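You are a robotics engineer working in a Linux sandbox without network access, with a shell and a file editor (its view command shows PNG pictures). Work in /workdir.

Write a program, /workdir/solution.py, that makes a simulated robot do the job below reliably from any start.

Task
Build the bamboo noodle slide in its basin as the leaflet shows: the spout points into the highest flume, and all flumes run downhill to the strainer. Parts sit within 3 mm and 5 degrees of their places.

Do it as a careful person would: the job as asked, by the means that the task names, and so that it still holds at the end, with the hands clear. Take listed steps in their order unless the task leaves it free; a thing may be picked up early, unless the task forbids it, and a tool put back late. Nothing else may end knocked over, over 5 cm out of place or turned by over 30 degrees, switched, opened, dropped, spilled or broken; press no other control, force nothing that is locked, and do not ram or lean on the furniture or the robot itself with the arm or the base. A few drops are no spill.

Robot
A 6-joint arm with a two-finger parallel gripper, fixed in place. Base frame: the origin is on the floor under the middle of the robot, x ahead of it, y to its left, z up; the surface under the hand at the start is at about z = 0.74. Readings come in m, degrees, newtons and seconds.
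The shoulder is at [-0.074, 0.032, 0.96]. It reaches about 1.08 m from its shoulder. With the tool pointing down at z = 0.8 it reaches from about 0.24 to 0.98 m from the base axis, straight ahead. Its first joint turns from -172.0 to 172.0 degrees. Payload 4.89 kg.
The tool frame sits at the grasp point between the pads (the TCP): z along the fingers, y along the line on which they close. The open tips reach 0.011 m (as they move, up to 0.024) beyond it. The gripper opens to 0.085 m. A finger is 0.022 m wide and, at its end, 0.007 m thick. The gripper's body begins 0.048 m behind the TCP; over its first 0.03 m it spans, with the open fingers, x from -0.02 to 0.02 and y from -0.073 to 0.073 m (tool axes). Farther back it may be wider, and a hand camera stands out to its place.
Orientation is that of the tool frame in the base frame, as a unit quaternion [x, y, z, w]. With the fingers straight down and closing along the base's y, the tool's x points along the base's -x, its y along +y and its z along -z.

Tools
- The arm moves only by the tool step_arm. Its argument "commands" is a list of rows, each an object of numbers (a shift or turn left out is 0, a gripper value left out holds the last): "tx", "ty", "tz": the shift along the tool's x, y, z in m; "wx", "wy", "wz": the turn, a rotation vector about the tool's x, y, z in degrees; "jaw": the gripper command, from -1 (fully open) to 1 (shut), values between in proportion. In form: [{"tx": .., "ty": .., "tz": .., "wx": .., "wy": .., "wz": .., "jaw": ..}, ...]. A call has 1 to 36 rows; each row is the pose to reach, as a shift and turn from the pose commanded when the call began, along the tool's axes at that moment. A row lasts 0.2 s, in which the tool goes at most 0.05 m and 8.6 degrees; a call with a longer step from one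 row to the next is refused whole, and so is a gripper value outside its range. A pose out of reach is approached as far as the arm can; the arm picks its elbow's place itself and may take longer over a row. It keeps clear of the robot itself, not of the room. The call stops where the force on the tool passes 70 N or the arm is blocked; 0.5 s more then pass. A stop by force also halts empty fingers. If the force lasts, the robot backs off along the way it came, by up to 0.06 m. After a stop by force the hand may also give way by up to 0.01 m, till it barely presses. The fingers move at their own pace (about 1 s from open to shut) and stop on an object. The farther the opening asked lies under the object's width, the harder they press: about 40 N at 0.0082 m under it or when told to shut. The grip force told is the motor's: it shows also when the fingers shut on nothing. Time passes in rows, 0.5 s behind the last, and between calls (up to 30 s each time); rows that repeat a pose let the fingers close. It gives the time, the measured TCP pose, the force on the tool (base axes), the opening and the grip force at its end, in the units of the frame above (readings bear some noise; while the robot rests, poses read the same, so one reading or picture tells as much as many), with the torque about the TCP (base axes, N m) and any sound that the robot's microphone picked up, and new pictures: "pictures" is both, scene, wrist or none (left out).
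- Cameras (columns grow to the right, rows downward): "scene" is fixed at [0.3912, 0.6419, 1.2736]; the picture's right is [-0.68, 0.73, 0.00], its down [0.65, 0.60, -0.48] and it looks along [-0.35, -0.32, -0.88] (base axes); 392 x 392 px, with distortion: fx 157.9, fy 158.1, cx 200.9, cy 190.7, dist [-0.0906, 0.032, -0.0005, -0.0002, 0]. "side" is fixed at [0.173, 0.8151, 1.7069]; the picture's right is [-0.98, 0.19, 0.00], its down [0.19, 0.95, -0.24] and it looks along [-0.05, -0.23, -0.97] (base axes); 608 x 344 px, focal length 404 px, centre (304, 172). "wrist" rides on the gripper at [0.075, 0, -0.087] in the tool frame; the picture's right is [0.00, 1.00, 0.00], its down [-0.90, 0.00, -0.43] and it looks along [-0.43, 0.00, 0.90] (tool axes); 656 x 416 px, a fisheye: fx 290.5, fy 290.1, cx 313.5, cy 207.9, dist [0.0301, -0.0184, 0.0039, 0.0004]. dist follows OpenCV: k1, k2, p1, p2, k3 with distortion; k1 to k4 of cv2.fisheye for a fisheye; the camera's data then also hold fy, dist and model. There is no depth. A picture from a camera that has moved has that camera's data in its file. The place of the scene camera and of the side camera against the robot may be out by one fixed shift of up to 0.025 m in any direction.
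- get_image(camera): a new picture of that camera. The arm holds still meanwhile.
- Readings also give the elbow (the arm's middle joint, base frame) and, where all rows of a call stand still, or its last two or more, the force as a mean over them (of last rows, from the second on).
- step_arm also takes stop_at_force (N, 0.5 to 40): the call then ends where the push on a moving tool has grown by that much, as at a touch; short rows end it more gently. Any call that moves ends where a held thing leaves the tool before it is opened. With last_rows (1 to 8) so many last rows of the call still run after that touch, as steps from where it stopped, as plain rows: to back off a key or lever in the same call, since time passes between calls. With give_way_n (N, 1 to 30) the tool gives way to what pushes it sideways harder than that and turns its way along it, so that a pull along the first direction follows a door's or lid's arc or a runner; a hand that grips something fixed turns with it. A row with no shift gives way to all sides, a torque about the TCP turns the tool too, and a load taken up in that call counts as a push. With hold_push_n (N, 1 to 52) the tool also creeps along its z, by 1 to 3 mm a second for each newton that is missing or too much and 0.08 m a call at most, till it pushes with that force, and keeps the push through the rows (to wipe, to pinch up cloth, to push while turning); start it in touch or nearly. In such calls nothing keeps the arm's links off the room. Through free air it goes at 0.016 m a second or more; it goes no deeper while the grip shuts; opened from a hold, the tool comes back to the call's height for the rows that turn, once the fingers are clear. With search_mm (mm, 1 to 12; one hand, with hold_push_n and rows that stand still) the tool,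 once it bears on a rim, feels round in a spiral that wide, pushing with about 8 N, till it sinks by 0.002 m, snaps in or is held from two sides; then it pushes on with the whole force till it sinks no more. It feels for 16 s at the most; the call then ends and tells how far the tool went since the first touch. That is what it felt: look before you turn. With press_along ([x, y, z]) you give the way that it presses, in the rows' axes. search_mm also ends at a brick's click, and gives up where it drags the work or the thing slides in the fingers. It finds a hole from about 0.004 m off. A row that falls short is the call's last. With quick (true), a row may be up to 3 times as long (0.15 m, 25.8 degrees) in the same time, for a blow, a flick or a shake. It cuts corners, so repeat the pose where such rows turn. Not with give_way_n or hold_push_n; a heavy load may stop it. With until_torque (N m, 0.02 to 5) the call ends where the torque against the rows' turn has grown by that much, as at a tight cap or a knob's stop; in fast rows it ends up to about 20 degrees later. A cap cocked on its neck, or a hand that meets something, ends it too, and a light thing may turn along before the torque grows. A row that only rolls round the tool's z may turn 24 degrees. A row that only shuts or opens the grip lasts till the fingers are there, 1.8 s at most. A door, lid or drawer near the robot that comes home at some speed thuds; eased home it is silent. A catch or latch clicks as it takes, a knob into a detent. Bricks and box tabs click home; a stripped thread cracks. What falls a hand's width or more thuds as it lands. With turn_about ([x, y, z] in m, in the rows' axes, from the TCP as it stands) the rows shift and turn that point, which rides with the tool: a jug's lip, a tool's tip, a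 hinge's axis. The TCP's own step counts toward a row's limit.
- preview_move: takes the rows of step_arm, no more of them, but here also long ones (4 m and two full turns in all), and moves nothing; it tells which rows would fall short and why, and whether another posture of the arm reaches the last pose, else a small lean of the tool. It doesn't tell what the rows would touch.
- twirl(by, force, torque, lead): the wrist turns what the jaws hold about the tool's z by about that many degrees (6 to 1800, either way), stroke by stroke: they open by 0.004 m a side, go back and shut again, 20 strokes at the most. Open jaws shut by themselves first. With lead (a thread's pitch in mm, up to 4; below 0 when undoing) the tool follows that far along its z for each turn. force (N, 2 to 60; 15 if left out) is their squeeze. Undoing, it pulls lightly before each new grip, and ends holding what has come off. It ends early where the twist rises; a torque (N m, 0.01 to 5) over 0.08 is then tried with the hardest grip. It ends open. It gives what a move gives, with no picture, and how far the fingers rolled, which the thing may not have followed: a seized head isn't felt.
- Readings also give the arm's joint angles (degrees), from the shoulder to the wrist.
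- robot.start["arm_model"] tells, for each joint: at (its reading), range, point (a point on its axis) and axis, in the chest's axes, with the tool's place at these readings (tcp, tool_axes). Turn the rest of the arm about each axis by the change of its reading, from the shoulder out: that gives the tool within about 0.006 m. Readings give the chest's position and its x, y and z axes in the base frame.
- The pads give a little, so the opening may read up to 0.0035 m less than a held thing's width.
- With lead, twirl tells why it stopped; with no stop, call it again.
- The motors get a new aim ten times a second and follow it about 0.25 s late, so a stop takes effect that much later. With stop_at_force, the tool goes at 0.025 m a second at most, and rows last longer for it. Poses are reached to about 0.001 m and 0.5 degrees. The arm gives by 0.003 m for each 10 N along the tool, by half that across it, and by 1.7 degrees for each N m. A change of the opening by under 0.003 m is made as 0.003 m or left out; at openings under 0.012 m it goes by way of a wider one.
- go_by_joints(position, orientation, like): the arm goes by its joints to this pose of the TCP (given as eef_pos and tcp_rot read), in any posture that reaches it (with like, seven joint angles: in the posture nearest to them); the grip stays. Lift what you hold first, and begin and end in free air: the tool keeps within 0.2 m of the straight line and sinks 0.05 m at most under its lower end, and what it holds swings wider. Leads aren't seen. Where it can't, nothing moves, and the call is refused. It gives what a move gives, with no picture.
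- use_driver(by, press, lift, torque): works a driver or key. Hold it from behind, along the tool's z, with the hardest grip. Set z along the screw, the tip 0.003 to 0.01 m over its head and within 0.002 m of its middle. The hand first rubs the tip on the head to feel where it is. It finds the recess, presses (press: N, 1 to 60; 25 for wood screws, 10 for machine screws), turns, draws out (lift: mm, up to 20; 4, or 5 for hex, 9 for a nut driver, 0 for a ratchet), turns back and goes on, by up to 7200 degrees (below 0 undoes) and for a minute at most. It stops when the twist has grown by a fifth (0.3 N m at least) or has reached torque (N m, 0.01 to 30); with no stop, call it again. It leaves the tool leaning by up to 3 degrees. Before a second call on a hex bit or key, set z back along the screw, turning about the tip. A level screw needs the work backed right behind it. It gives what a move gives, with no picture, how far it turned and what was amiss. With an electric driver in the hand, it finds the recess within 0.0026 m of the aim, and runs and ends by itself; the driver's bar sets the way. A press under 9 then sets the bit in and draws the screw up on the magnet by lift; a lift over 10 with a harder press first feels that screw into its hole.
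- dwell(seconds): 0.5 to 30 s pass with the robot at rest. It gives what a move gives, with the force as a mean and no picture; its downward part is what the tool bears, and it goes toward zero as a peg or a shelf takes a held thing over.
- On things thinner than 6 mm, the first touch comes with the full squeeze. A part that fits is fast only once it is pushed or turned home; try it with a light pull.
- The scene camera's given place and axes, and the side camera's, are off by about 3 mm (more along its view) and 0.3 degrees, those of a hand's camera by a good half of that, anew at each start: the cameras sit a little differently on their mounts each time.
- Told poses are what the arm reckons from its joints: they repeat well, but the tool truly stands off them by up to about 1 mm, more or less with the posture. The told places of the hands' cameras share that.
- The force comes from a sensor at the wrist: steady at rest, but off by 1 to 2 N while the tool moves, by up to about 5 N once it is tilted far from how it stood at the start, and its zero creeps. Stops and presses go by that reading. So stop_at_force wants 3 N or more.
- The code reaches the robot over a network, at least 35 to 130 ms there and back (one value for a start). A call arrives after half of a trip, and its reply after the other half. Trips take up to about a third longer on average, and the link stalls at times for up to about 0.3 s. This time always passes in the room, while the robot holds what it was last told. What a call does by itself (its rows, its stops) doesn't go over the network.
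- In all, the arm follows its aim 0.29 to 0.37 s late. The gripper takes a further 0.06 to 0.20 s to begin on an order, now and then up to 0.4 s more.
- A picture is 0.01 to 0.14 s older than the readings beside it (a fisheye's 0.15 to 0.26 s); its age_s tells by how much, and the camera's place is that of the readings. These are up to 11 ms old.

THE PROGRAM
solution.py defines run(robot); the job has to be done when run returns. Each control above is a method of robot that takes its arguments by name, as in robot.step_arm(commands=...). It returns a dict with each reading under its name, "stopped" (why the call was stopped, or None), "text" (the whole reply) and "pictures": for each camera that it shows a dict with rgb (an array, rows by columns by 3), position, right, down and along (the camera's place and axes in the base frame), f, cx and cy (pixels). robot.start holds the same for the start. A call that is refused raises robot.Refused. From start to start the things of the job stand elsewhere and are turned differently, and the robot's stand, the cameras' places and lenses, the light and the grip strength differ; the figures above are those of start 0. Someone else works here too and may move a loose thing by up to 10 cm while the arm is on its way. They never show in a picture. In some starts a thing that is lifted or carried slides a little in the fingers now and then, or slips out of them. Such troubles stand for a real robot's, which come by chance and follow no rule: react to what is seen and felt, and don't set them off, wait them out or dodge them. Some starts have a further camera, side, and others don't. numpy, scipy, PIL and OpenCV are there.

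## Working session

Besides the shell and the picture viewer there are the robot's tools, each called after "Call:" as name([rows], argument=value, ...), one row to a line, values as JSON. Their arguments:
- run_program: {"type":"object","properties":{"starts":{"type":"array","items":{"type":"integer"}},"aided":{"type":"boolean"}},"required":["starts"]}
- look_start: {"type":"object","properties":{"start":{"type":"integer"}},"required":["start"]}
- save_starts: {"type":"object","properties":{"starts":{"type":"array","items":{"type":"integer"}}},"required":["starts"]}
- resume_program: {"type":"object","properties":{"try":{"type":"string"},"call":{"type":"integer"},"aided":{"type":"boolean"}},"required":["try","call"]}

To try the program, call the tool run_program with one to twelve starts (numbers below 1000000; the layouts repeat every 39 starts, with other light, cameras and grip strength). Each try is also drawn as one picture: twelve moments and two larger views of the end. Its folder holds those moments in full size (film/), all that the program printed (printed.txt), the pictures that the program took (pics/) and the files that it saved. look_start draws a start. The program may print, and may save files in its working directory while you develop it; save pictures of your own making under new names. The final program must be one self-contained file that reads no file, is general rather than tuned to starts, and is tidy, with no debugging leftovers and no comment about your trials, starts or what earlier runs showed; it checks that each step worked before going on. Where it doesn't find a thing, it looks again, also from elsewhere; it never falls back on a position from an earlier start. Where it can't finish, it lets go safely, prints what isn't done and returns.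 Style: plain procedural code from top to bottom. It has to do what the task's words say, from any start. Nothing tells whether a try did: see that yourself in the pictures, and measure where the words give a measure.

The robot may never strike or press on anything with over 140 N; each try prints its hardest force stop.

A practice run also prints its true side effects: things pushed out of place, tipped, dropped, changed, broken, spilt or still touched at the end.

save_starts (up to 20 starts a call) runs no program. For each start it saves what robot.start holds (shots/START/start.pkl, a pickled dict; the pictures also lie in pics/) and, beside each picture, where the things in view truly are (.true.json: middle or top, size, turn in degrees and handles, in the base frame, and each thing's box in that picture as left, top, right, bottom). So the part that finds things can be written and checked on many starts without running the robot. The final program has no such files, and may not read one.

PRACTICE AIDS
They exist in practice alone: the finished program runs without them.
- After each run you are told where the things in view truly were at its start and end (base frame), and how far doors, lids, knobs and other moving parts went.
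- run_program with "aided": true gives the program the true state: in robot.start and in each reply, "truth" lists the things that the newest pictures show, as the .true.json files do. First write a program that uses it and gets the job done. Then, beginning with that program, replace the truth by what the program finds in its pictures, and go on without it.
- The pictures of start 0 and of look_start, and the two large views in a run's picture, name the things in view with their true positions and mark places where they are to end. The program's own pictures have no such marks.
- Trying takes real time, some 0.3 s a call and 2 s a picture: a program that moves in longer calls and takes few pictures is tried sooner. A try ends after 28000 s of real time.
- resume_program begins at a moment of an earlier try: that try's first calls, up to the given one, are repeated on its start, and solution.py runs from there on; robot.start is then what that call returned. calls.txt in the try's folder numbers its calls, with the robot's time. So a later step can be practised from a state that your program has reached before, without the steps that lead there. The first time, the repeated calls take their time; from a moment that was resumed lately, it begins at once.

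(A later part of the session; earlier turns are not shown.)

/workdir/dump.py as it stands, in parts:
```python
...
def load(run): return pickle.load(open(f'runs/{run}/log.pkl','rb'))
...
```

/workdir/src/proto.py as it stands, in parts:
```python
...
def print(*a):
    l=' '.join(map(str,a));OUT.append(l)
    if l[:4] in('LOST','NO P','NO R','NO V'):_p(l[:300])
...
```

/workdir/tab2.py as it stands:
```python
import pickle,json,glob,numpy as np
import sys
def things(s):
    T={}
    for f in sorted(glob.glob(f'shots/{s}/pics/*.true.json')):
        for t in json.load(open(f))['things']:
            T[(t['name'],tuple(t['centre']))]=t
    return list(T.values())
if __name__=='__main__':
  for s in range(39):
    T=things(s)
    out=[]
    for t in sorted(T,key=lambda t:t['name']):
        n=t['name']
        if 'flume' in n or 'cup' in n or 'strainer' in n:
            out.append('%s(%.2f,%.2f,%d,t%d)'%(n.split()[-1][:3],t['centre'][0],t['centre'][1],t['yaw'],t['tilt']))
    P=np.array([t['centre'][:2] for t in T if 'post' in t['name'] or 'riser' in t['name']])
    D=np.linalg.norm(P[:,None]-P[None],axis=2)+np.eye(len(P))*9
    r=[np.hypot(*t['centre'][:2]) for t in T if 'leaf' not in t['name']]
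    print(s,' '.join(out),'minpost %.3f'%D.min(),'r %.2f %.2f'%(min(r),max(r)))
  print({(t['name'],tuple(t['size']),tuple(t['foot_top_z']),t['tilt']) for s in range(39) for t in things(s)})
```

```bash
cd /workdir && cat src/c_move.py src/d_shape.py src/e_see.py
```

```text
# ---------------------------------------------------------------- moving
def take_in(world, reply):
    world["reply"] = reply
    world["tool"] = frame(reply["eef_pos"], Rotation.from_quat(reply["tcp_rot"]).as_matrix())
    world["opening"] = reply["gripper_width"]


def send(robot, world, poses, opening=None, picture=False, **options):
    """Runs through tool poses, one a row.  True where it got to the last one."""
    for first in range(0, len(poses), 20):
        chunk = poses[first:first + 20]
        rows = []
        for T in np.linalg.inv(world["aim"]) @ np.array(chunk):
            values = np.r_[T[:3, 3], Rotation.from_matrix(T[:3, :3]).as_rotvec(degrees=True)]
            rows.append(dict(zip(("tx", "ty", "tz", "wx", "wy", "wz"), values.tolist())))
            if opening is not None:
                rows[-1]["jaw"] = float(np.clip(1 - 2 * opening / OPEN, -1, 1))
        if picture and first + 20 >= len(poses):
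            options["pictures"] = "wrist"
        reply = robot.step_arm(commands=rows, **options)
        take_in(world, reply)
        off = np.linalg.inv(chunk[-1]) @ world["tool"]
        arrived = (not reply["stopped"] and "out of reach" not in reply["text"]
                   and np.linalg.norm(off[:3, 3]) < 0.004 and np.trace(off[:3, :3]) > 2.999)
        world["aim"] = chunk[-1] if arrived and "hold_push_n" not in options else world["tool"]
        if not arrived:
            return False
    return True


def glide(robot, world, goal, **options):
    """A straight, eased move."""
    poses = between(to_state(world, world["aim"]), to_state(world, goal), 0.02, 5.2, ease=True)
    return send(robot, world, [*poses, goal, goal], **options)


def travel(robot, world, goal, opening=None, picture=False):
    """Goes to a tool pose by a way that keeps the hand and its load clear."""
    held = world["held"]
    load = balls(held["kind"], world["in hand"]) if held else None
    width = max(world["opening"], opening or 0)
    route = find_route(world, world["aim"], goal, width, obstacles(world, held), load)
    if route is None:
        return False
    step = 0.022 if held else 0.032
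    poses = [T for a, b in zip(route, route[1:]) for T in between(a, b, step, 5.2, ease=True)]
    return send(robot, world, poses + [goal, goal], opening, picture)


def set_opening(robot, world, opening):
    send(robot, world, [world["aim"]], opening)


# ---------------------------------------------------------------- shapes
# A surface is a pair of arrays: quadrilaterals and their colours.  Profiles are in mm.
GREEN, STRAW, BROWN, WHITE, GREY, PAPER = range(1, 7)


def skin(grid, colours, T=np.eye(4)):
    """The bands between the rows of a grid of points, cut up into short pieces."""
    rows, paints = [grid[0]], []
    for a, b, colour in zip(grid, grid[1:], colours):
        n = int(np.linalg.norm(b - a, axis=1).max() // 9) + 1
        rows += [a + (b - a) * k / n for k in range(1, n + 1)]
        paints += [colour] * n
    grid = apply(T, np.array(rows) / 1000)
    quads = np.stack([grid[:-1, :-1], grid[:-1, 1:], grid[1:, 1:], grid[1:, :-1]], 2)
    return quads.reshape(-1, 4, 3), np.repeat(paints, grid.shape[1] - 1)


def lathe(profile, colours, T=np.eye(4), n=24, arc=360):
    """Turns rows of radius and height about z."""
    radius, height = np.array(profile, float).T
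    a = np.radians(np.linspace(0, arc, n + 1))
    grid = np.stack([np.outer(radius, np.cos(a)), np.outer(radius, np.sin(a)), np.outer(height, np.ones(n + 1))], 2)
    return skin(grid, np.broadcast_to(colours, len(profile) - 1), T)


def post_surfaces(height):
    profile, colours = [(0, 0), (12.7, 0)], [GREEN]
    for node in np.arange(34.4, height - 10, 42):
        profile += [(12.7, node - 2), (13, node), (12.7, node + 2)]
        colours += [GREEN, STRAW, STRAW]
    profile += [(radius, height + z) for radius, z in ((12.7, -0.6), (5, -0.6), (5, 7.5), (3, 10.2), (0, 10.2))]
    return [lathe(profile, colours + [GREEN, GREEN, STRAW, STRAW, STRAW])]


def flume_surfaces():
    outer, inner, end, wall = 21.1, 17.3, 75.3, -71
    T = frame((0.001, 0, FLUME_RIM), turn((0, 1, 0), 5.6) @ np.array([[0, 0, 1], [-1, 0, 0], [0, -1, 0]]))
    pipe = [(0, -end), (outer, -end), (outer, end), (inner, end), (inner, wall), (0, wall)]
    rim = np.array([[(outer, 0, end), (inner, 0, end)], [(outer, 0, -end), (inner, 0, wall)],
                    [(-outer, 0, -end), (-inner, 0, wall)], [(-outer, 0, end), (-inner, 0, end)]])
    feet = [lathe([(0, 0), (11.8, 0), (11.8, 12), (10.4, 24 - 1000 * x * FLUME_SLOPE)], BROWN, frame((x, 0, 0)))
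            for x in (-FLUME_FOOT, FLUME_FOOT)]
    return [lathe(pipe, [STRAW, GREEN, STRAW, STRAW, STRAW], T, 16, 180), skin(rim, [STRAW] * 3, T), *feet]


def basin_surfaces():
    square = np.array([(1, -1), (1, 1), (-1, 1), (-1, -1), (1, -1)])
    square = np.vstack([np.linspace(a, b, 20, endpoint=False) for a, b in zip(square, square[1:])] + [square[:1]])
    loops = [(128, 105.8, 0), (128, 105.8, 19), (124.1, 101.9, 19), (124.1, 101.9, 8), (0, 0, 8)]
    tray = skin(np.array([np.c_[square * (x, y), np.full(len(square), z)] for x, y, z in loops]), [GREY] * 4)
    ring = lathe([(29.1, 0), (29.1, 5.6), (25.7, 5.6), (25.7, 0)], WHITE, frame((*BASIN_RING, BASIN_FLOOR)), 36)
    peg = [(4.8, 0), (4.8, 8.4), (3.3, 12.6), (0, 12.6)]
    return [tray, ring] + [lathe(peg, WHITE, frame((*xy, BASIN_FLOOR)), 16) for xy in BASIN_PEGS]


def surfaces_of(kind):
    if kind in POST_HEIGHT:
        return post_surfaces(1000 * POST_HEIGHT[kind])
    if kind == "flume":
        return flume_surfaces()
    if kind == "spout cup":
        return [lathe([(0, 0), (20, 0), (20, 45.1), (16.5, 45.1), (16.5, 17.6), (0, 17.6)], BROWN, n=32),
                lathe([(5.3, 19), (5.3, 49), (0, 49)], GREEN, frame((0, 0, 0.0269), turn((0, 1, 0), 100.2)), 16)]
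    if kind == "strainer":
        return [lathe([(0, 0), (23.2, 0), (23.2, 8.6), (28.2, 8.6), (28.6, 34.3), (23.8, 34.3), (23.8, 11), (0, 11)],
                      BROWN, n=36)]
    if kind == "basin":
        return basin_surfaces()
    sheet = np.array([[(x, 0.589 * s, 0.808 * s) for x in np.linspace(-210, 210, 29)] for s in (0, 328)])
    return [skin(sheet, [PAPER])]


@functools.cache
def shape(kind):
    """The faces of a thing and their edges, with the face that lies across each edge."""
    quads, colours = (np.concatenate(arrays) for arrays in zip(*surfaces_of(kind)))
    areas = np.cross(quads[:, 2] - quads[:, 0], quads[:, 3] - quads[:, 1]) / 2
    ends = np.stack([quads, np.roll(quads, -1, 1)], 2).reshape(-1, 2, 3)
    keys = np.unique(np.round(ends.mean(1) * 1e5 + 0.123), axis=0, return_inverse=True)[1].ravel()
    faces = np.arange(len(keys)) // 4
    across = np.where(np.bincount(keys)[keys] == 2, np.bincount(keys, faces)[keys] - faces, faces).astype(int)
    real = np.linalg.norm(ends[:, 1] - ends[:, 0], axis=1) > 1e-5
    return {"quads": quads, "colours": colours, "middles": quads.mean(1), "normals": unit(areas),
            "areas": np.linalg.norm(areas, axis=1), "ends": ends[real], "faces": faces[real], "across": across[real]}


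# ---------------------------------------------------------------- pictures
def project(view, points):
    """Columns and rows at which the fisheye shows points of the base frame."""
    p = (points - view["pose"][:3, 3]) @ view["pose"][:3, :3]
    radius = np.hypot(p[..., 0], p[..., 1]) + 1e-12
    angle = np.arctan2(radius, p[..., 2])
    scale = angle * np.polyval([*view["dist"][::-1], 1], np.minimum(angle, 1.4) ** 2) / radius
    return view["centre"] + view["focal"] * p[..., :2] * scale[..., None]


def pick_pixels(image, pixels):
    """Nearest pixels; those outside the picture are taken from its border."""
    column = np.clip(np.rint(pixels[..., 0]), 0, image.shape[1] - 1).astype(int)
    row = np.clip(np.rint(pixels[..., 1]), 0, image.shape[0] - 1).astype(int)
    return image[row, column]


def ramp(values, low, high):
    return np.clip((values - low) / (high - low), 0, 1)


def without_cast(rgb, where):
    """Evens out red and blue so that the cooler, plain areas of a picture look about grey."""
    red, _, blue = rgb[where & (rgb.min(2) > 40) & (rgb.max(2) < 248)].T.astype(float)
    cast = np.quantile(np.log(red / blue), 0.3) + 0.05 if len(red) else 0
    gains = np.exp(np.clip(cast, -0.25, 0.25) * np.array([-0.5, 0, 0.5]))
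    return np.minimum(rgb * gains, 250 * gains.min()).astype(np.float32)


def likeness(rgb):
    """How much each pixel looks plain, green, straw and brown."""
    smooth = cv2.GaussianBlur(rgb, (0, 0), 0.7)
    red, green, blue = np.moveaxis(np.log((smooth + 8) / np.maximum(280 - smooth, 20)), 2, 0)
    yellow = (red + green) / 2 - blue
    hue = np.degrees(np.arctan2(red - green, np.maximum(yellow, 0.01)))
    bamboo = ramp(yellow + 0.25 * np.maximum(green - red - 0.35, 0), 0.18, 0.42)
    warm = bamboo * ramp(hue, -22, -10)
    return np.dstack([1 - bamboo, bamboo * ramp(hue, -8, -20), warm * ramp(hue, 40, 16),
                      warm * ramp(hue, -8, 13)]).astype(np.float32)


def make_view(reply):
    picture = reply["pictures"]["wrist"]
    told = frame(picture["position"], np.column_stack([picture[axis] for axis in ("right", "down", "along")]))
    told[:3, :3] = Rotation.from_matrix(told[:3, :3]).as_matrix()
    view = {"told": told, "pose": told, "dist": picture["dist"], "centre": np.array([picture["cx"], picture["cy"]]),
            "focal": np.array([picture["f"], picture["fy"]])}
    rows, columns = np.indices(picture["rgb"].shape[:2])
    free = (np.hypot(columns - picture["cx"], rows - picture["cy"]) < 1.1 * picture["f"]).astype(np.uint8)
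    free[[0, 1, -2, -1]] = free[:, [0, 1, -2, -1]] = 0
    tool = frame(reply["eef_pos"], Rotation.from_quat(reply["tcp_rot"]).as_matrix())
    signs = np.array([(x, y, z) for x in (-1, 1) for y in (-1, 1) for z in (-1, 0, 1)])
    for middle, half in zip(*hand_boxes(reply["gripper_width"])):
        if middle[2] > -0.08:
            corners = project(view, apply(tool, middle + signs * (half + 0.001)))
            cv2.fillConvexPoly(free, cv2.convexHull(np.rint(corners).astype(np.int32)), 0)
    view["free"] = free > 0
    view["rgb"] = picture["rgb"]  # DEBUG
    balanced = without_cast(picture["rgb"], view["free"])
    view["likes"] = likeness(balanced)
    view["light"] = balanced.mean(2)
    view["tones"] = balanced ** 2 @ np.float32([[0.33, 0.9, 0.4], [0.34, -0.9, 0.4], [0.33, 0, -0.8]])
    return view


def extent(view, thing):
    """The corners of the box that a thing takes up in a picture."""
    pixels = project(view, apply(thing["pose"], shape(thing["kind"])["middles"][::5]))
    return pixels.min(0) - 15, pixels.max(0) + 15


def draw(view, things, around):
    """Which face shows in each pixel around some of the things, and what there is to know about those faces."""
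    eye = view["pose"][:3, 3]
    boxes = np.array([extent(view, thing) for thing in around]).reshape(-1, 2, 2)
    low, high = np.maximum(boxes[:, 0].min(0, initial=1e4), 0), np.minimum(boxes[:, 1].max(0, initial=0), 700)
    layers = []
    for number, thing in enumerate(things):
        model, T = shape(thing["kind"]), thing["pose"]
        first, last = extent(view, thing)
        if (last < low).any() or (first > high).any():
            continue
        middles, normals = apply(T, model["middles"]), model["normals"] @ T[:3, :3].T
        ahead = (unit(middles - eye) @ view["pose"][:3, 2] > 0.3) & (np.sum(normals * (eye - middles), 1) > 0)
        layers.append((project(view, apply(T, model["quads"][ahead])), middles[ahead], normals[ahead],
                       model["colours"][ahead], np.full(ahead.sum(), number)))
    layers.append((np.zeros((1, 4, 2)), np.zeros((1, 3)), np.zeros((1, 3)), [0], [-1]))
    corners, middles, normals, colours, owners = (np.concatenate(arrays) for arrays in zip(*layers))
    distance = np.linalg.norm(middles - eye, axis=1) + 0.02 * (colours >= GREY) * (normals[:, 2] > 0.5)
    canvas = np.full(view["free"].shape, -1, np.int32)
    corners = np.rint(corners * 16).astype(np.int32)
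    wanted = np.flatnonzero(np.all((corners.max(1) > 16 * low) & (corners.min(1) < 16 * high), axis=1))
    for face in wanted[np.argsort(-distance[wanted])].tolist():
        cv2.fillConvexPoly(canvas, corners[face], face, shift=4)
    return {"faces": canvas, "middles": middles, "normals": normals, "colours": colours, "owners": owners}


def outline(view, thing, drawing):
    """Visible points on the edges of a thing, the outward direction in the picture, and the colours on both sides."""
    model, T = shape(thing["kind"]), thing["pose"]
    eye = apply(np.linalg.inv(T), view["pose"][:3, 3])
    front = np.sum(model["normals"] * (eye - model["middles"]), 1) > 0
    own, other = model["faces"], model["across"]
    crease = np.sum(model["normals"][own] * model["normals"][other], 1) < 0.5
    border = (model["colours"][own] != model["colours"][other]) | crease
    live = front[own] & (~front[other] | border & (own < other) | (own == other))
    ends, colours = model["ends"][live], model["colours"][own[live]]
    pixels = project(view, apply(T, ends))
    along = pixels[:, 1] - pixels[:, 0]
    lengths = np.linalg.norm(along, axis=1)
    counts = np.clip(np.ceil(lengths / 3), 1, 8).astype(int)
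    edge = np.repeat(np.arange(len(ends)), counts)
    share = (np.arange(len(edge)) - (np.cumsum(counts) - counts)[edge] + 0.5) / counts[edge]
    out = unit(along[edge, ::-1] * (-1, 1))
    places = apply(T, ends[edge, 0] + share[:, None] * (ends[edge, 1] - ends[edge, 0]))
    pixels = project(view, places)
    inner, outer = (pick_pixels(drawing["faces"], pixels + side * out) for side in (-1.5, 1.8))
    visible = np.sum((places - drawing["middles"][outer]) * drawing["normals"][outer], 1) > -0.0007
    visible &= drawing["colours"][inner] == colours[edge]
    visible &= pick_pixels(view["free"], pixels + 3 * out) & pick_pixels(view["free"], pixels - 3 * out)
    edges = {"places": places, "out": out, "pixels": pixels, "inner": colours[edge],
             "outer": drawing["colours"][outer], "lengths": (lengths / counts)[edge]}
    return {name: values[visible] for name, values in edges.items()}


def match_edges(view, edges, reach):
    """How far outward of each drawn edge the picture has one of that sort, and how clear that is."""
    steps = np.arange(-reach - 2.5, reach + 2.6, 0.5)
    at = (edges["pixels"][:, None] + steps[:, None] * edges["out"][:, None]).astype(np.float32)
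    tones, likes = (cv2.remap(view[name], at, None, cv2.INTER_LINEAR) for name in ("tones", "likes"))
    change = (tones[:, 2:-6] - tones[:, 6:-2]) / (2 * np.sqrt(tones[..., :1].mean(1, keepdims=True) + 130))
    strength = np.linalg.norm(change, axis=2)
    inner, outer = edges["inner"][:, None], edges["outer"][:, None]
    own = np.take_along_axis(likes, np.where(inner < WHITE, inner, 0)[..., None], 2)[..., 0]
    inside, outside = own[:, :-8], own[:, 8:]
    fitting = np.where((inner == outer) | (inner >= WHITE), inside, np.maximum(inside - 0.85 * outside, 0))
    fitting *= (inner != WHITE) | (outer == WHITE) | (change[..., 0] > 0)
    peaks = (strength[:, 1:-1] >= strength[:, :-2]) & (strength[:, 1:-1] > strength[:, 2:])
    peaks &= pick_pixels(view["free"], at[:, 5:-5])
    clear = peaks * fitting[:, 1:-1] * strength[:, 1:-1] / (strength[:, 1:-1] + 15) * (strength[:, 1:-1] > 6)
    best = np.argmax(clear * (1 - 0.4 * np.abs(steps[5:-5]) / reach), axis=1)
    rows = np.arange(len(best))
    before, peak, after = (strength[rows, best + k] for k in range(3))
    return steps[5 + best] + 0.25 * (after - before) / np.maximum(2 * peak - before - after, 1e-6), clear[rows, best]


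def motion(values):
    """The pose that a shift in mm and a turn in degrees make."""
    return frame(values[:3] / 1000, Rotation.from_rotvec(values[3:6], degrees=True).as_matrix())


def leverage(slopes, places, axes):
    """Pixels that edges move outward for each mm and degree of a motion along and about some axes."""
    return np.hstack([slopes @ axes[:3, :3] / 1000,
                      np.radians(np.cross(places - axes[:3, 3], slopes) @ axes[:3, :3])])


def fit(views, group, others, spread, reaches=(9, 6, 4, 2.5, 2), axes=None, mount_spread=(0,) * 6):
    """Moves a group of things as one until their edges lie on those in the pictures.

    A spread tells how far off a pose may be, in mm along and degrees about the axes.
    Returns the correction for the camera's mount and how uncertain the group's pose remains.
    """
    axes = frame(group[0]["pose"][:3, 3]) if axes is None else axes
    origins = [np.linalg.inv(axes) @ thing["pose"] for thing in group]
    cameras = [view["pose"] for view in views]
    stiffness = 1 / np.maximum(np.r_[spread, mount_spread], 1e-4) ** 2
    total, information = np.zeros(12), np.diag(stiffness)
    for reach in reaches:
        rows = [np.zeros((0, 14))]
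        for view in views:
            drawing = draw(view, group + others, group)
            for thing in group:
                edges = outline(view, thing, drawing)
                if len(edges["out"]) > 3:
                    offsets, clear = match_edges(view, edges, reach)
                    moved = project(view, edges["places"] + 1e-5 * np.eye(3)[:, None]) - edges["pixels"]
                    slopes = np.sum(moved * edges["out"], 2).T / 1e-5
                    trust = np.where((edges["inner"] == edges["outer"]) & (reach > 3), 0.15, 1)
                    rows.append(np.c_[leverage(slopes, edges["places"], shifted(axes, axes[:3, :3] @ total[:3] / 1000)),
                                      -leverage(slopes, edges["places"], view["pose"]),
                                      offsets, clear * trust * edges["lengths"] / 3])
        rows = np.vstack(rows)
        step = np.zeros(12)
        for scale in reach * np.array([1, 0.5, 0.33, 0.33, 0.33]):
            weights = rows[:, 13] / (1 + ((rows[:, 12] - rows[:, :12] @ step) / scale) ** 2) ** 2
            information = rows[:, :12].T @ (rows[:, :12] * weights[:, None]) + np.diag(stiffness)
            step = np.linalg.solve(information, rows[:, :12].T @ (weights * rows[:, 12]) - stiffness * total)
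        total += step
        for thing, origin in zip(group, origins):
            thing["pose"] = axes @ motion(total) @ origin
        for view, camera in zip(views, cameras):
            view["pose"] = camera @ motion(total[6:])
    return motion(total[6:]), np.sqrt(np.diag(np.linalg.inv(information))[:6])


def judge(views, thing, others):
    """How many pixels of a thing should show, the share that has its colours, and the share of its outline found."""
    pixels = coloured = length = found = 0
    for view in views:
        drawing = draw(view, [thing] + others, [thing])
        shown = (drawing["owners"][drawing["faces"]] == 0) & view["free"]
        colours = drawing["colours"][drawing["faces"][shown]]
        pixels += len(colours)
        coloured += view["likes"][shown][np.arange(len(colours)), np.where(colours < WHITE, colours, 0)].sum()
        edges = outline(view, thing, drawing)
        if len(edges["out"]):
            offsets, clear = match_edges(view, edges, 2)
            counted = edges["lengths"] * (edges["inner"] != edges["outer"])
            length += counted.sum()
            found += counted @ (ramp(clear, 0.05, 0.2) * ramp(np.abs(offsets), 1.8, 0.8))
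    return pixels, coloured / max(pixels, 1), found / max(length, 1)
```

```bash
cd /workdir && cat src/f_find.py src/proto.py lab.py dump.py
```

```text
# ---------------------------------------------------------------- finding things
def plane_grid(centre, radius, pitch, z):
    steps = np.arange(-radius, radius + pitch / 2, pitch)
    x, y = np.meshgrid(centre[0] + steps, centre[1] + steps)
    return np.dstack([x, y, np.full(x.shape, z)])


def where_posts_show(picture, table):
    """Roughly where the scene camera sees green parts, or None."""
    rows, columns = np.nonzero(likeness(without_cast(picture["rgb"], True))[..., GREEN] > 0.9)
    rays = (np.outer((columns - picture["cx"]) / picture["f"], picture["right"])
            + np.outer((rows - picture["cy"]) / picture["f"], picture["down"]) + picture["along"])
    rays = rays[rays[:, 2] < -0.1]
    places = picture["position"] + rays * (table + 0.04 - picture["position"][2]) / rays[:, 2:]
    places = places[np.linalg.norm(places[:, :2], axis=1) < 0.9]
    return np.median(places, axis=0) if len(places) > 30 else None


def basin_guesses(view, table):
    """Poses at which a white ring and pegs show in a picture, with how well they do."""
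    pitch = 0.002
    grid = plane_grid(view["pose"][:3, 3], 0.45, pitch, table + BASIN_FLOOR + 0.005)
    pixels = project(view, grid).astype(np.float32)
    light = np.log(cv2.remap(view["light"], pixels, None, cv2.INTER_LINEAR) + 10)
    bright = cv2.GaussianBlur(light, (0, 0), 0.8) - cv2.GaussianBlur(light, (0, 0), 3)
    bright = ramp(bright, 0, 0.08) * pick_pixels(view["likes"][..., 0] * view["free"], pixels)
    thin = cv2.dilate(bright, np.ones((2, 2)))
    ring = sum(np.roll(layer, -np.rint(p[1::-1] / pitch).astype(int), (0, 1)) * sign / 24
               for layer, radius, sign in ((thin, 0.0274, 1), (bright, 0.019, -1)) for p in circle(radius, 0, 24))
    peaks = np.argwhere((ring == ndimage.maximum_filter(ring, 15)) & (ring > 0.35))
    spots = cv2.blur(bright, (3, 3))
    spots = cv2.dilate(spots, np.ones((3, 3))) - cv2.blur(bright, (13, 13))
    yaws = np.arange(0, 360, 1.5)
    offsets = (BASIN_PEGS - BASIN_RING) @ spin(yaws)[:, :2, :2].transpose(0, 2, 1) / pitch
    guesses = []
    for row, column in peaks:
        pegs = pick_pixels(spots, offsets + (column, row)).mean(1)
        R = spin(yaws[np.argmax(pegs)])
        guesses.append((ring[row, column] * pegs.max(), frame((*(grid[row, column, :2] - R[:2, :2] @ BASIN_RING), table), R)))
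    return guesses


def find_basin(views, table):
    guesses = [(score, pose, view) for view in views for score, pose in basin_guesses(view, table) if score > 0.2]
    for _, pose, view in sorted(guesses, key=lambda guess: -guess[0])[:4]:
        basin = {"kind": "basin", "pose": pose}
        fit([view], [basin], [], (8, 8, 4, 0.5, 0.5, 4), (5, 4, 3, 2))
        if judge([view], basin, [])[2] > 0.7:
            return {"kind": "basin", "pose": frame((*basin["pose"][:2, 3], table), spin(heading(basin["pose"][:3, 0])))}
    return None


def find_leaflet(views, basin):
    """The sheet leans behind one of the basin's long sides: its white margin stands out from the table."""
    def contrast(poses, points, inward):
        total = 0
        for view in views:
            inside, outside = (project(view, (points + side * inward) @ poses[:, :3, :3].transpose(0, 2, 1)
                                       + poses[:, None, :3, 3]) for side in (0.004, -0.005))
            light, plain = view["light"], view["likes"][..., 0] * view["free"]
            step = np.clip((pick_pixels(light, inside) - pick_pixels(light, outside)) / 20, -1, 1)
            total = total + np.mean(step * pick_pixels(plain, inside) * pick_pixels(plain, outside), axis=1)
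        return total / len(views)

    slope = np.array([0, 0.589, 0.808])
    poses = np.array([basin["pose"] @ frame(R=spin(side)) @ frame((0, distance, 0), spin(yaw)) for side in (0, 180)
                      for distance in np.arange(0.115, 0.22, 0.002) for yaw in np.arange(-15, 15.1, 0.75)])
    scores = contrast(poses, np.outer(np.linspace(-0.14, 0.14, 40), (1, 0, 0)), slope)
    if scores.max() < 0.25:
        return None
    poses = np.array([poses[np.argmax(scores)] @ frame((x, 0, 0)) for x in np.arange(-0.12, 0.12, 0.002)])
    sides = np.array([(x, 0, 0) + s * slope for x in (-0.21, 0.21) for s in np.linspace(0.005, 0.09, 12)])
    scores = (contrast(poses, sides, -np.sign(sides) * (1, 0, 0))
              + 3 * contrast(poses, np.outer(np.linspace(-0.21, 0.21, 106), (1, 0, 0)), slope))
    return {"kind": "leaflet", "pose": poses[np.argmax(scores)]}


def unexplained(view, known):
    """For each pixel and colour: positive where it speaks for a part not yet known, negative where against."""
    drawing = draw(view, known, known)
    colours = drawing["colours"][drawing["faces"]]
    taken = cv2.dilate(((colours > 0) & (colours < WHITE)).astype(np.uint8), np.ones((3, 3)))
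    plain = view["likes"][..., :1]
    evidence = 1.3 * view["likes"] - 0.7 * plain - 0.3
    evidence[..., :1] = 1 - 2 * plain
    return evidence * (view["free"] & (taken == 0))[..., None]


def resting_poses(kind, tilts):
    """Poses of a part that rests on the plane z = 0 with its middle over the origin."""
    model = shape(kind)
    middle = np.average(model["middles"], 0, model["areas"])
    poses = []
    for tilt in tilts:
        R = Rotation.from_euler("zyx", tilt, degrees=True).as_matrix()
        shift = -R @ middle
        shift[2] = -(model["quads"] @ R[2]).min()
        alike = kind in ROUND and abs(R[2, 2]) > 0.99
        poses.append([frame(R=spin(yaw)) @ frame(shift, R) for yaw in ([0] if alike else range(0, 360, 10))])
    return poses, middle


def search(views, kind, tilts, known, centre, radius):
    """The part of this kind that best accounts for what the known things leave unexplained, or None."""
    model = shape(kind)
    evidence = [unexplained(view, known) for view in views]
    probes = np.searchsorted(np.cumsum(model["areas"]), (np.arange(90) + 0.5) / 90 * model["areas"].sum())
    rests, middle = resting_poses(kind, tilts)
    guesses = []
    for turns in rests:
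        cells = plane_grid(centre, radius, 0.005, centre[2]).reshape(-1, 3)
        height = apply(turns[0], middle)
        votes = [pick_pixels(cv2.dilate(e[..., 0], np.ones((5, 5))), project(view, cells + height))
                 for view, e in zip(views, evidence)]
        cells = cells[(np.sum(votes, 0) > 0.5) & (np.sum(votes, 0) > 0.3 * np.sum(np.abs(votes), 0))]
        for T in turns if len(cells) else []:
            points = cells[:, None] + apply(T, model["middles"][probes])
            scores = np.zeros(len(cells))
            for view, e in zip(views, evidence):
                rays = view["pose"][:3, 3] - cells - height
                facing = np.maximum(unit(rays) @ (model["normals"][probes] @ T[:3, :3].T).T, 0)
                votes = pick_pixels(e, project(view, points))[:, np.arange(len(probes)), model["colours"][probes]]
                scores += np.sum(votes * facing, 1)
            guesses.append((scores.max(), shifted(T, cells[np.argmax(scores)])))
    best, tried = None, []
    for score, pose in sorted(guesses, key=lambda guess: -guess[0]):
        if score < 0.75 * max(guess[0] for guess in guesses) or score <= 0 or len(tried) == 6:
            break
        if any(np.abs(pose - other)[:3, :3].max() < 0.45 and np.abs(pose - other)[:3, 3].max() < 0.04 for other in tried):
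            continue
        tried.append(pose)
        part = {"kind": kind, "pose": pose}
        fit(views, [part], known, STANDING if len(tilts) == 1 else FALLEN, (7, 5, 3, 2),
            frame(apply(pose, middle)))
        pixels, coloured, outlined = judge(views, part, known)
        part["rating"] = coloured * outlined
        if DEBUG: print('   ', kind, np.round(part["pose"][:3, 3], 3), round(score), pixels, round(coloured, 2), round(outlined, 2))
        if pixels > 300 and coloured > 0.6 and outlined > 0.4 and (best is None or part["rating"] > best["rating"]):
            best = part
    return best

import pickle
LOG=[];TAG=[''];_p=print;OUT=[]
def print(*a):
    l=' '.join(map(str,a));OUT.append(l)
    if l[:4] in('LOST','NO P','NO R','NO V'):_p(l[:300])
NAMES={'short':'short post','medium':'medium post','tall':'tall post','riser':'riser','flume':'flume','cup':'spout cup','strainer':'strainer','basin':'basin','leaflet':'leaflet'}
def conv(t):
    k=[v for n,v in NAMES.items() if n in t['name']][0]
    R=spin(t['yaw']);p=np.array(t['centre']);p[2]=t['foot_top_z'][0]
    if k=='spout cup':p=p-R[:,0]*.0145
    if k=='leaflet':p=p-R[:,1]*.0965
    return dict(kind=k,pose=frame(p,R),tilt=t['tilt'])
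_take=take_in
def take_in(world,o):
    _take(world,o);o['tag']=TAG[0];LOG.append(o)
    extra=[l for l in o['text'].split('\n') if l.split(':')[0] not in('time_s','eef_pos','tcp_rot','ft_force','ft_torque','gripper_width','grip_force','joint angles','elbow','chest position','chest axes','mean force',"joints allow a turn about the tool's z of")]
    print('%3d %.1f'%(len(LOG)-1,o['time_s']),TAG[0],o['eef_pos'],'F',o['ft_force'],'w',o['gripper_width'],o['grip_force'],extra or '')
    if o.get('pictures') and 'parts' in world:
        new=[conv(t) for t in o['truth']]
        for k in {t['kind'] for t in new}:
            A=[t for t in world['parts']+world['fixtures'] if t['kind']==k];B=[t for t in new if t['kind']==k]
            while B and A:
                d,i,j=min((np.linalg.norm(a['pose'][:3,3]-b['pose'][:3,3]),i,j) for i,a in enumerate(A) for j,b in enumerate(B))
                a=A.pop(i);b=B.pop(j)
                if (d>.002 or b['tilt']>1) and a is not world['held']: print('   MOVED',k,np.round(a['pose'][:3,3],3),np.round((b['pose']-a['pose'])[:3,3]*1000,1),'tilt',b['tilt'])
                if a is world['held']:
                    print('   INHAND',np.round((b['pose']-world['tool']@world['in hand'])[:3,3]*1000,1),'tilt',b['tilt'])
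                a.update(b)
def run(robot):
    try: main(robot)
    finally: pickle.dump(LOG,open('log.pkl','wb'));open('dbg.txt','w').write('\n'.join(OUT))
def main(robot):
    st=robot.start;LOG.clear();OUT.clear()
    w=dict(shoulder=np.array(st['chest position'])+st['arm_model']['point'][0],table=.74,held=None)
    take_in(w,st);w['aim']=w['tool']
    T=[conv(t) for t in st['truth']]
    w['basin']=[t for t in T if t['kind']=='basin'][0]
    w['parts']=[t for t in T if t['kind'] in WIDTH]
    B=w['basin']['pose'];y=heading(B[:3,0]);y=y if wrap(y)<0 else y+180
    L=[t for t in T if t['kind']=='leaflet'] or [dict(kind='leaflet',pose=frame(B[:3,3]+spin(y)[:,1]*.135,spin(y)))]
    w['fixtures']=[w['basin'],L[0],dict(kind='stand',pose=frame(w['shoulder']))]
    TAG[0]='survey'
    for a,b,dy,z in((0,.0,0,.34),(.15,.06,0,.30),(-.16,.02,0,.3),(0,0,-70,.17),(0,0,0,.17),(0,0,90,.17)):
        if not travel(robot,w,frame(B[:3,3]+spin(y)@(a,b,z),spin(y-90+dy)@FINGERS_DOWN),picture=True):print('NO VIEW')
    for i,(k,_,_,yaw) in enumerate(STEPS):
        for attempt in range(3):
            G=step_pose(w,i);goals=np.array([G@frame(R=spin(a)) for a in (range(0,360,15) if yaw is None else [0])])
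            C=[c for c in [plan_transfer(w,p,goals) for p in w['parts'] if p['kind']==k and 'done' not in p] if c]
            if not C: print('NO PLAN',k);return
            c=max(C,key=lambda c:c['score']);t=c['part'];was=t['pose'].copy()
            print('STEP',i,k,np.round(c['gaps'],4),round(angle_between(-c['pick'][:3,2],UP)))
            TAG[0]='pre '+k
            for h in (.06,.04,.025):
                if travel(robot,w,shifted(c['pick'],UP*h),WIDTH[k]+.016,picture=True):break
            else: print('NO ROUTE');return
            if np.linalg.norm(t['pose'][:3,3]-was[:3,3])<.002:break
        TAG[0]='down';glide(robot,w,c['pick'])
        TAG[0]='grip';set_opening(robot,w,0)
        w['held']=t;w['in hand']=np.linalg.inv(c['pick'])@t['pose']
        TAG[0]='lift';good=glide(robot,w,shifted(c['pick'],UP*.015))
        place=shifted(c['place'],(step_pose(w,i)-G)[:3,3])
        TAG[0]='carry '+k
        good=good and travel(robot,w,shifted(place,UP*.02),picture=True)
        if not good or w['opening']<WIDTH[k]-.008:
            TAG[0]='lost';w['held']=None
            send(robot,w,[w['aim']]*8,picture=True)
            glide(robot,w,shifted(w['aim'],UP*.1),opening=OPEN,picture=True)
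            print('LOST',i,k,[t for t in w['reply']['truth'] if conv(t)['kind']==k]);return
        TAG[0]='insert'
        send(robot,w,[shifted(place,UP*z) for z in np.arange(.018,-.006,-.002)],stop_at_force=8)
        print('   d',np.round((w['tool']-place)[:3,3]*1000,1))
        TAG[0]='press'
        send(robot,w,[w['aim']]*6,hold_push_n=20,press_along=(-w['aim'][2,:3]).tolist())
        print('   d',np.round((w['tool']-place)[:3,3]*1000,1))
        TAG[0]='release'
        set_opening(robot,w,WIDTH[k]+.010)
        t['pose']=step_pose(w,i);t['done']=True;w['held']=None
        TAG[0]='after '+k
        glide(robot,w,shifted(w['aim'],UP*.06),picture=True)
    TAG[0]='end'
    travel(robot,w,frame(B[:3,3]+UP*.33,spin(y-90)@FINGERS_DOWN),OPEN,picture=True)
import sys,time,pickle
from dump import load,pics,sheet
for f in('a_model','b_plan','d_shape','e_see','f_find'): exec(open(f'src/{f}.py').read())
NAMES={'short':'short post','medium':'medium post','tall':'tall post','riser':'riser','flume':'flume','cup':'spout cup','strainer':'strainer','basin':'basin','leaflet':'leaflet'}
def conv(t):
    k=[v for n,v in NAMES.items() if n in t['name']][0]
    R=spin(t['yaw']);p=np.array(t['centre']);p[2]=t['foot_top_z'][0]
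    if k=='spout cup':p=p-R[:,0]*.0145
    if k=='leaflet':p=p-R[:,1]*.0965
    return dict(kind=k,pose=frame(p,R),tilt=t['tilt'])
def overlay(view,things,s=3,box=None,only=None):
    dr=draw(view,things,things)
    im=cv2.resize(view['rgb'].astype(np.uint8),None,fx=s,fy=s,interpolation=cv2.INTER_CUBIC)
    fr=cv2.resize(view['free'].astype(np.uint8),None,fx=s,fy=s,interpolation=cv2.INTER_NEAREST)
    im[(fr==0)&(cv2.dilate(fr,np.ones((3,3)))>0)]=(0,128,255)
    for t in (only or things):
        e=outline(view,t,dr)
        for p,o in zip(e['pixels'],e['out']):
            q=(p+.5)*s-.5
            cv2.circle(im,tuple(np.rint(q).astype(int).tolist()),1 if s>2 else 0,(255,0,255),-1)
    if box is not None: im=im[max(box[1],0)*s:box[3]*s,max(box[0],0)*s:box[2]*s]
    return im
import pickle,sys,cv2,numpy as np
def load(run): return pickle.load(open(f'runs/{run}/log.pkl','rb'))
def pics(run): return [o for o in load(run) if o.get('pictures') and 'wrist' in o['pictures']]
def sheet(ims,cols,name,scale=1):
    ims=[cv2.resize(i,None,fx=scale,fy=scale,interpolation=cv2.INTER_AREA if scale<1 else cv2.INTER_CUBIC) for i in ims]
    h=max(i.shape[0] for i in ims);w=max(i.shape[1] for i in ims)
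    S=np.zeros((h*((len(ims)+cols-1)//cols),w*cols,3),np.uint8)
    for k,i in enumerate(ims):
        if i.ndim==2:i=np.dstack([i]*3)
        S[k//cols*h:k//cols*h+i.shape[0],k%cols*w:k%cols*w+i.shape[1]]=i
    cv2.imwrite(name,S[...,::-1])
if __name__=='__main__':
    P=pics(sys.argv[1]);idx=[int(a) for a in sys.argv[2].split(',')]
    print([(i,P[i]['tag']) for i in idx])
    sheet([P[i]['pictures']['wrist']['rgb'] for i in idx],int(sys.argv[3]),'v/s.png',float(sys.argv[4]) if len(sys.argv)>4 else 1)
```

```bash
cd /workdir && cat t_hand.py t_find2.py t_plan.py t_find.py; ls runs v | head -60; cat runs/008_start14/printed.txt | head -30; head -c 1500 runs/008_start14/calls.txt
```

```text
from t_find import *
BA={g['s']:g for g in pickle.load(open('v/ba.pkl','rb'))[0]}
def tool(o): return frame(o['eef_pos'],Rotation.from_quat(o['tcp_rot']).as_matrix())
def mv(T): return np.round(np.r_[T[:3,3]*1000,Rotation.from_matrix(T[:3,:3]).as_rotvec(degrees=True)],1)
for s in map(int,sys.argv[1:]):
    L=load('007_start0' if s==0 else f'008_start{s}');M=motion(BA[s]['mount']*[1e3,1e3,1e3,1,1,1])
    def V(o):
        v=make_view(o);v['pose']=v['told']@M;return v
    for i,o in enumerate(L):
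        if o['tag']!='grip':continue
        pre=[p for p in L[:i] if p.get('pictures')][-1];hov=[p for p in L[i:] if p.get('pictures')][0];kind=pre['tag'][4:]
        if not hov['tag'].startswith('carry'):continue
        T=[conv(t) for t in pre['truth']];part=min([t for t in T if t['kind']==kind],key=lambda t:np.linalg.norm(t['pose'][:2,3]-tool(o)[:2,3]))
        if part['tilt']>1: continue
        oth=[t for t in T if t is not part and t['tilt']<2];p0=part['pose'].copy();v=V(pre)
        fit([v],[part],oth,(5,5,0,0,0,5),(5,3,2));j0=judge([v],part,oth)
        ih=np.linalg.inv(tool(L[i-1]))@part['pose']
        T=[conv(t) for t in hov['truth']];H=tool(hov);part['pose']=H@ih
        tr=min([t for t in T if t['kind']==kind],key=lambda t:np.linalg.norm((t['pose']-part['pose'])[:3,3]));oth=[t for t in T if t is not tr and t['tilt']<2]
        y=H[:3,1];z=part['pose'][:3,2];z=unit(z-y*(z@y));A=frame(H[:3,3],np.c_[np.cross(y,z),y,z]);before=part['pose'].copy();v=V(hov)
        _,sd=fit([v],[part],oth,(3,1,3,.5,4,{'flume':.5,'spout cup':8}.get(kind,0)),(12,8,5,3,2),A);j=judge([v],part,oth)
        d=np.linalg.inv(A)@part['pose']@np.linalg.inv(before)@A
        b=[t for t in oth if t['kind']=='basin']
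        bs=''
        if b:
            b=b[0];b['pose']=[t for t in BA[s]['things'] if t['kind']=='basin'][0]['pose'].copy();b0=b['pose'].copy()
            _,sb=fit([v],[b],[t for t in oth if t is not b]+[part],(2,2,0,0,0,.7),(4,2.5,2));bs=(mv(np.linalg.inv(b0)@b['pose'])[[0,1,5]].tolist(),np.round(sb[[0,1,5]],2).tolist(),round(float(judge([v],b,[t for t in oth if t is not b]+[part])[2]),2))
        print(s,kind[:6],'pre %.2f %.2f'%j0[1:],'slide',mv(d),'foot',np.round(A[:3,:3].T@(part['pose']-before)[:3,3]*1000,1),'sd',np.round(sd[[0,2,4]],1),'%.2f %.2f'%j[1:],bs)
from t_find import *
import lab
lab.DEBUG='-v' in sys.argv
BA={g['s']:g for g in pickle.load(open('v/ba.pkl','rb'))[0]}
COUNT={k:sum(s[0]==k for s in STEPS) for k in BY_SIZE}
def mv(T): return np.round(np.r_[T[:3,3]*1000,Rotation.from_matrix(T[:3,:3]).as_rotvec(degrees=True)],2)
for s in [int(a) for a in sys.argv[1:] if a!='-v']:
    O=pics('007_start0' if s==0 else f'008_start{s}')[:7];T={}
    for o in O:
        for t in o['truth']: T.setdefault((t['name'],tuple(np.round(np.array(t['centre'][:2])*50))),t)
    T=[conv(t) for t in T.values()]
    V=[make_view(o) for o in O];hi=[v for v in V if v['pose'][2,3]>1.05];t0=time.time()
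    b=find_basin(hi,.74);m,_=fit(hi,[b],[],(5,5,0,0,0,2),(5,3,2),mount_spread=(2,2,2,.2,.2,.2));l=find_leaflet(hi,b)
    known=[b,l]
    for k in BY_SIZE:
        for n in range(COUNT[k]):
            p=search(hi,k,[(0,0,0)],known,b['pose'][:3,3],.45)
            if p: known.append(p)
            else: print('MISSING',k)
    print(s,len(hi),'%.1fs'%(time.time()-t0),'leaf',err(l,T),'maxerr',np.abs([err(p,T)[0] for p in known[2:]]).max(),[err(p,T)[1] for p in known[2:] if p['kind'] not in ROUND],'min rating %.2f'%min(p['rating'] for p in known[2:]))
    print('    ',[(p['kind'],err(p,T)[0],round(p['rating'],2)) for p in known[2:] if np.abs(err(p,T)[0]).max()>2.5 or p['rating']<.5])
    if lab.DEBUG: sheet([overlay(v,known,1) for v in hi],2,'v/s.png',1.2)
    for v in V: v['pose']=v['told']
    m,_=fit(V,[b],known[1:],(5,5,0,0,0,2),(5,3,2,2),mount_spread=(2,2,2,.2,.2,.2))
    if s in BA: print('    mount',mv(m),'vs BA',np.round(BA[s]['mount']*[1e3,1e3,1e3,1,1,1],2),err(b,BA[s]['things']))
import sys,time
for f in('a_model','b_plan'): exec(open(f'src/{f}.py').read())
from tab2 import things as truth
NAMES={'short':'short post','medium':'medium post','tall':'tall post','riser':'riser','flume':'flume','cup':'spout cup','strainer':'strainer','basin':'basin','leaflet':'leaflet'}
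def conv(t):
    k=[v for n,v in NAMES.items() if n in t['name']][0]
    R=spin(t['yaw']);p=np.array(t['centre']);p[2]=t['foot_top_z'][0]
    if k=='spout cup':p=p-R[:,0]*.0145
    if k=='leaflet':p=p-R[:,1]*.0965
    return dict(kind=k,pose=frame(p,R))
def mkworld(T):
    T=[conv(t) for t in T]
    w=dict(shoulder=np.array([.06,0,.96]),table=.74)
    w['basin']=[t for t in T if t['kind']=='basin'][0]
    w['parts']=[t for t in T if t['kind'] in WIDTH]
    L=[t for t in T if t['kind']=='leaflet']
    if not L:
        B=w['basin']['pose'];y=heading(B[:3,0]);y=y if wrap(y)<0 else y+180
        L=[dict(kind='leaflet',pose=frame(B[:3,3]+spin(y)[:,1]*.135,spin(y)))]
    w['fixtures']=[w['basin'],L[0],dict(kind='stand',pose=frame(w['shoulder']))]
    return w
if __name__=='__main__':
  for s in range(39):
    w=mkworld(truth(s));t0=time.time();out=[]
    for i,(k,_,_,yaw) in enumerate(STEPS):
        G=step_pose(w,i);goals=np.array([G@frame(R=spin(a)) for a in (range(0,360,15) if yaw is None else [0])])
        C=[plan_transfer(w,p,goals) for p in w['parts'] if p['kind']==k and 'done' not in p]
        C=[c for c in C if c]
        if not C:
            out.append(k[:3]+' FAIL');p=[p for p in w['parts'] if p['kind']==k and 'done' not in p][0]
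        else:
            c=max(C,key=lambda c:c['score']);p=c['part']
            out.append('%s %d/%d/%d'%(k[:2],c['gaps'][0]*1000,c['gaps'][1]*1000,round(angle_between(-c['pick'][:3,2],UP))))
        p['pose']=G;p['done']=1
    print(s,' '.join(out),'%.1fs'%(time.time()-t0),flush=True)
from lab import *
import lab
from tab2 import things as truth
def err(t,T):
    c=min([u for u in T if u['kind']==t['kind']],key=lambda u:np.linalg.norm((u['pose']-t['pose'])[:3,3]))
    return np.round((t['pose']-c['pose'])[:3,3]*1000,1).tolist(),round(float(wrap(heading(t['pose'][:3,0])-heading(c['pose'][:3,0]))),1)
if __name__=='__main__':
  out=[]
  for s in range(39):
    o=pickle.load(open(f'shots/{s}/start.pkl','rb'));T=[conv(t) for t in truth(s)];v=make_view(o)
    B=[t for t in T if t['kind']=='basin'][0]['pose'];y=heading(B[:3,0]);y=y if wrap(y)<0 else y+180;F=np.linalg.inv(frame(B[:3,3],spin(y)))
    h=where_posts_show(o['pictures']['scene'],.74)
    t0=time.time();g=sorted([round(float(a),2) for a,_ in basin_guesses(v,.74)])[::-1][:2];b=find_basin([v],.74)
    l=find_leaflet([v],b) if b else None
    print(s,np.round(apply(F,h)[:2]*100).astype(int) if h is not None else None,g,(err(b,T),round(judge([v],b,[])[2],2)) if b else None,(err(l,T) if any(t['kind']=='leaflet' for t in T) else 'L') if l else None)
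runs:
002_start1
004_start0
005_start0
006_start0
007_start0
008_start1
008_start11
008_start13
008_start14
008_start3
008_start4
008_start7
008_start9

v:
a.png
b.png
ba.pkl
ba2.pkl
c.png
col.pkl
e_see0.py
s.png
1 3.3 s step_arm
2 5.6 s step_arm
3 8.7 s step_arm
4 12.6 s step_arm
5 16.5 s step_arm
6 21.2 s step_arm
7 24.1 s step_arm
8 26.0 s step_arm
9 28.1 s step_arm
10 29.4 s step_arm
11 33.9 s step_arm
12 36.7 s step_arm
13 38.6 s step_arm
14 40.5 s step_arm
15 42.2 s step_arm
16 46.6 s step_arm
17 48.5 s step_arm
18 50.0 s step_arm
19 51.3 s step_arm
20 56.0 s step_arm
21 59.3 s step_arm
22 62.5 s step_arm
23 64.4 s step_arm
24 66.3 s step_arm
25 68.2 s step_arm
26 71.8 s step_arm
27 73.7 s step_arm
28 75.8 s step_arm
29 77.1 s step_arm
30 81.8 s step_arm
31 84.0 s step_arm
32 85.9 s step_arm
33 88.1 s step_arm
34 89.7 s step_arm
35 93.1 s step_arm
36 95.0 s step_arm
37 96.5 s step_arm
38 97.7 s step_arm
39 102.5 s step_arm
40 103.5 s step_arm
41 105.2 s step_arm
42 107.1 s step_arm
43 109.0 s step_arm
44 110.9 s step_arm
45 115.4 s step_arm
46 117.3 s step_arm
47 118.8 s step_arm
48 120.1 s step_arm
49 124.8 s step_arm
50 126.5 s step_arm
51 129.8 s step_arm
52 131.7 s step_arm
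53 133.8 s step_arm
54 135.7 s step_arm
55 140.6 s step_arm
56 143.7 s step_arm
57 145.4 s step_arm
58 146.9 s step_arm
59 148.2 s step_arm
60 152.8 s step_arm
61 154.3 s step_arm
62 157.7 s step_arm
63 159.6 s step_arm
64 161.1 s step_arm
65 162.8 s step_arm
66 167.6 s step_arm
67 168.7 s step_arm
68 170.6 s step_arm
69 172.7 s step_arm
70 174.0 s step_arm
71 178.7 s step_arm
72 183.4 s step_arm
73 184.7 s step_arm
74 188.0 s step_arm
75 189.9 s step_arm
76 191.8 s step_arm
77 193.5 s step_arm
78 199.0 s
```

View /workdir/start0/pics/000_wrist.png

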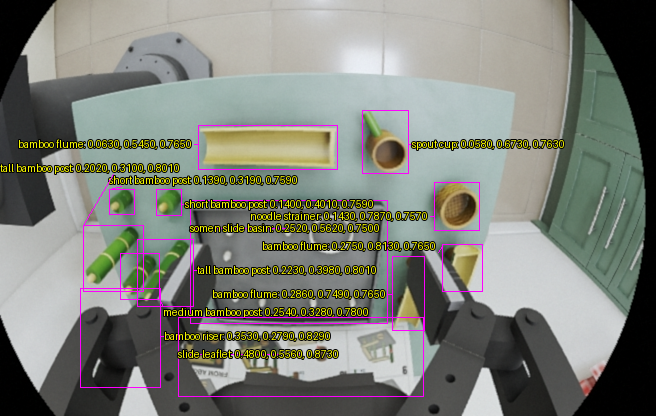

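```bash
cd /workdir && ls runs/008_start14 runs/008_start14/film | head -40; python -c "
import pickle
L=pickle.load(open('runs/008_start14/log.pkl','rb'))
for o in L[8:12]:
    print(o['tag'],[k for k in o]);print(o['text'][:900]);print()
print(L[0]['truth'][0]); print([t['name'] for t in L[0]['truth']])
"
```

```text
runs/008_start14:
calls.txt
dbg.txt
film
film.png
log.pkl
pics
printed.txt
solution.py

runs/008_start14/film:
00_0s.png
01_21s.png
02_41s.png
03_68s.png
04_88s.png
05_109s.png
06_132s.png
07_158s.png
08_190s.png
09_237s.png
10_277s.png
11_327s.png
down ['stopped', 'text', 'time_s', 'eef_pos', 'tcp_rot', 'ft_force', 'mean force', 'ft_torque', 'gripper_width', 'grip_force', 'joint angles', 'elbow', "joints allow a turn about the tool's z of", 'chest position', 'chest axes', 'truth', 'pictures', 'tag']
time_s: 26.0
eef_pos: [0.5118, 0.5604, 0.7733]
tcp_rot: [-0.07, 0.998, 0.001, -0.001]
ft_force: [0.1, 0.2, -0.2]
mean force: [0.1, 0.23, -0.41]
ft_torque: [-0.02, 0.02, 0.03]
gripper_width: 0.0725
grip_force: 0.0
joint angles: [40.3, 45.1, 0.0, 83.6, 128.6, 89.9, 32.4]
elbow: [0.285, 0.2, 1.26]
joints allow a turn about the tool's z of: [140.0, -200.0]
chest position: [-0.0, -0.0001, 0.9602]
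chest axes: [[1.0, 0.0, 0.0], [0.0, 1.0, 0.0], [0.0, 0.0, 1.0]]

grip ['stopped', 'text', 'time_s', 'eef_pos', 'tcp_rot', 'ft_force', 'mean force', 'ft_torque', 'gripper_width', 'grip_force', 'joint angles', 'elbow', "joints allow a turn about the tool's z of", 'chest position', 'chest axes', 'truth', 'pictures', 'tag']
time_s: 28.1
eef_pos: [0.5119, 0.5604, 0.7735]
tcp_rot: [-0.07, 0.998, 0.001, -0.001]
ft_force: [0.4, 0.3, -0.5]
mean force: [0.07, 0.11, -0.04]
ft_torque: [-0.04, 0.04, 0.03]
gripper_width: 0.0548
grip_force: 39.8
joint angles: [40.3, 45.0, 0.0, 83.6, 128.6, 89.9, 32.4]
elbow: [0.285, 0.2, 1.26]
joints allow a turn about the tool's z of: [140.0, -200.0]
chest position: [-0.0, -0.0001, 0.9602]
chest axes: [[1.0, 0.0, 0.0], [0.0, 1.0, 0.0], [0.0, 0.0, 1.0]]

lift ['stopped', 'text', 'time_s', 'eef_pos', 'tcp_rot', 'ft_force', 'mean force', 'ft_torque', 'gripper_width', 'grip_force', 'joint angles', 'elbow', "joints allow a turn about the tool's z of", 'chest position', 'chest axes', 'truth', 'pictures', 'tag']
time_s: 29.4
eef_pos: [0.5119, 0.5602, 0.7885]
tcp_rot: [-0.07, 0.998, 0.001, -0.001]
ft_force: [0.0, 0.4, -1.2]
mean force: [-0.29, 0.27, -0.76]
ft_torque: [-0.04, -0.01, 0.0]
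gripper_width: 0.0548
grip_force: 39.3
joint angles: [40.3, 43.8, 0.0, 83.3, 127.1, 89.9, 32.4]
elbow: [0.2802, 0.196, 1.2669]
joints allow a turn about the tool's z of: [140.0, -200.0]
chest position: [-0.0, -0.0001, 0.9602]
chest axes: [[1.0, 0.0, 0.0], [0.0, 1.0, 0.0], [0.0, 0.0, 1.0]]

carry strainer ['stopped', 'text', 'time_s', 'eef_pos', 'tcp_rot', 'ft_force', 'mean force', 'ft_torque', 'gripper_width', 'grip_force', 'joint angles', 'elbow', "joints allow a turn about the tool's z of", 'chest position', 'chest axes', 'truth', 'pictures', 'tag']
time_s: 33.9
eef_pos: [0.5327, 0.262, 0.8015]
tcp_rot: [0.181, 0.984, -0.003, 0.001]
ft_force: [-0.1, 0.6, -0.5]
mean force: [0.02, 0.34, -0.59]
ft_torque: [-0.09, 0.0, 0.03]
gripper_width: 0.0548
grip_force: 39.2
joint angles: [14.8, 24.5, 0.0, 116.2, 140.5, 90.2, 35.6]
elbow: [0.2279, 0.052, 1.347]
joints allow a turn about the tool's z of: [140.0, -210.0]
chest position: [-0.0, -0.0001, 0.9602]
chest axes: [[1.0, 0.0, 0.0], [0.0, 1.0, 0.0], [0.0, 0.0, 1.0]]

{'name': 'somen slide basin', 'centre': [0.533, 0.351, 0.75], 'size': [0.258, 0.214, 0.021], 'yaw': 44.0, 'tilt': 0, 'foot_top_z': [0.74, 0.761]}
['somen slide basin', 'short bamboo post', 'short bamboo post', 'bamboo flume', 'medium bamboo post', 'medium bamboo post', 'bamboo flume', 'tall bamboo post', 'tall bamboo post', 'bamboo flume', 'bamboo riser', 'spout cup', 'noodle strainer']
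```

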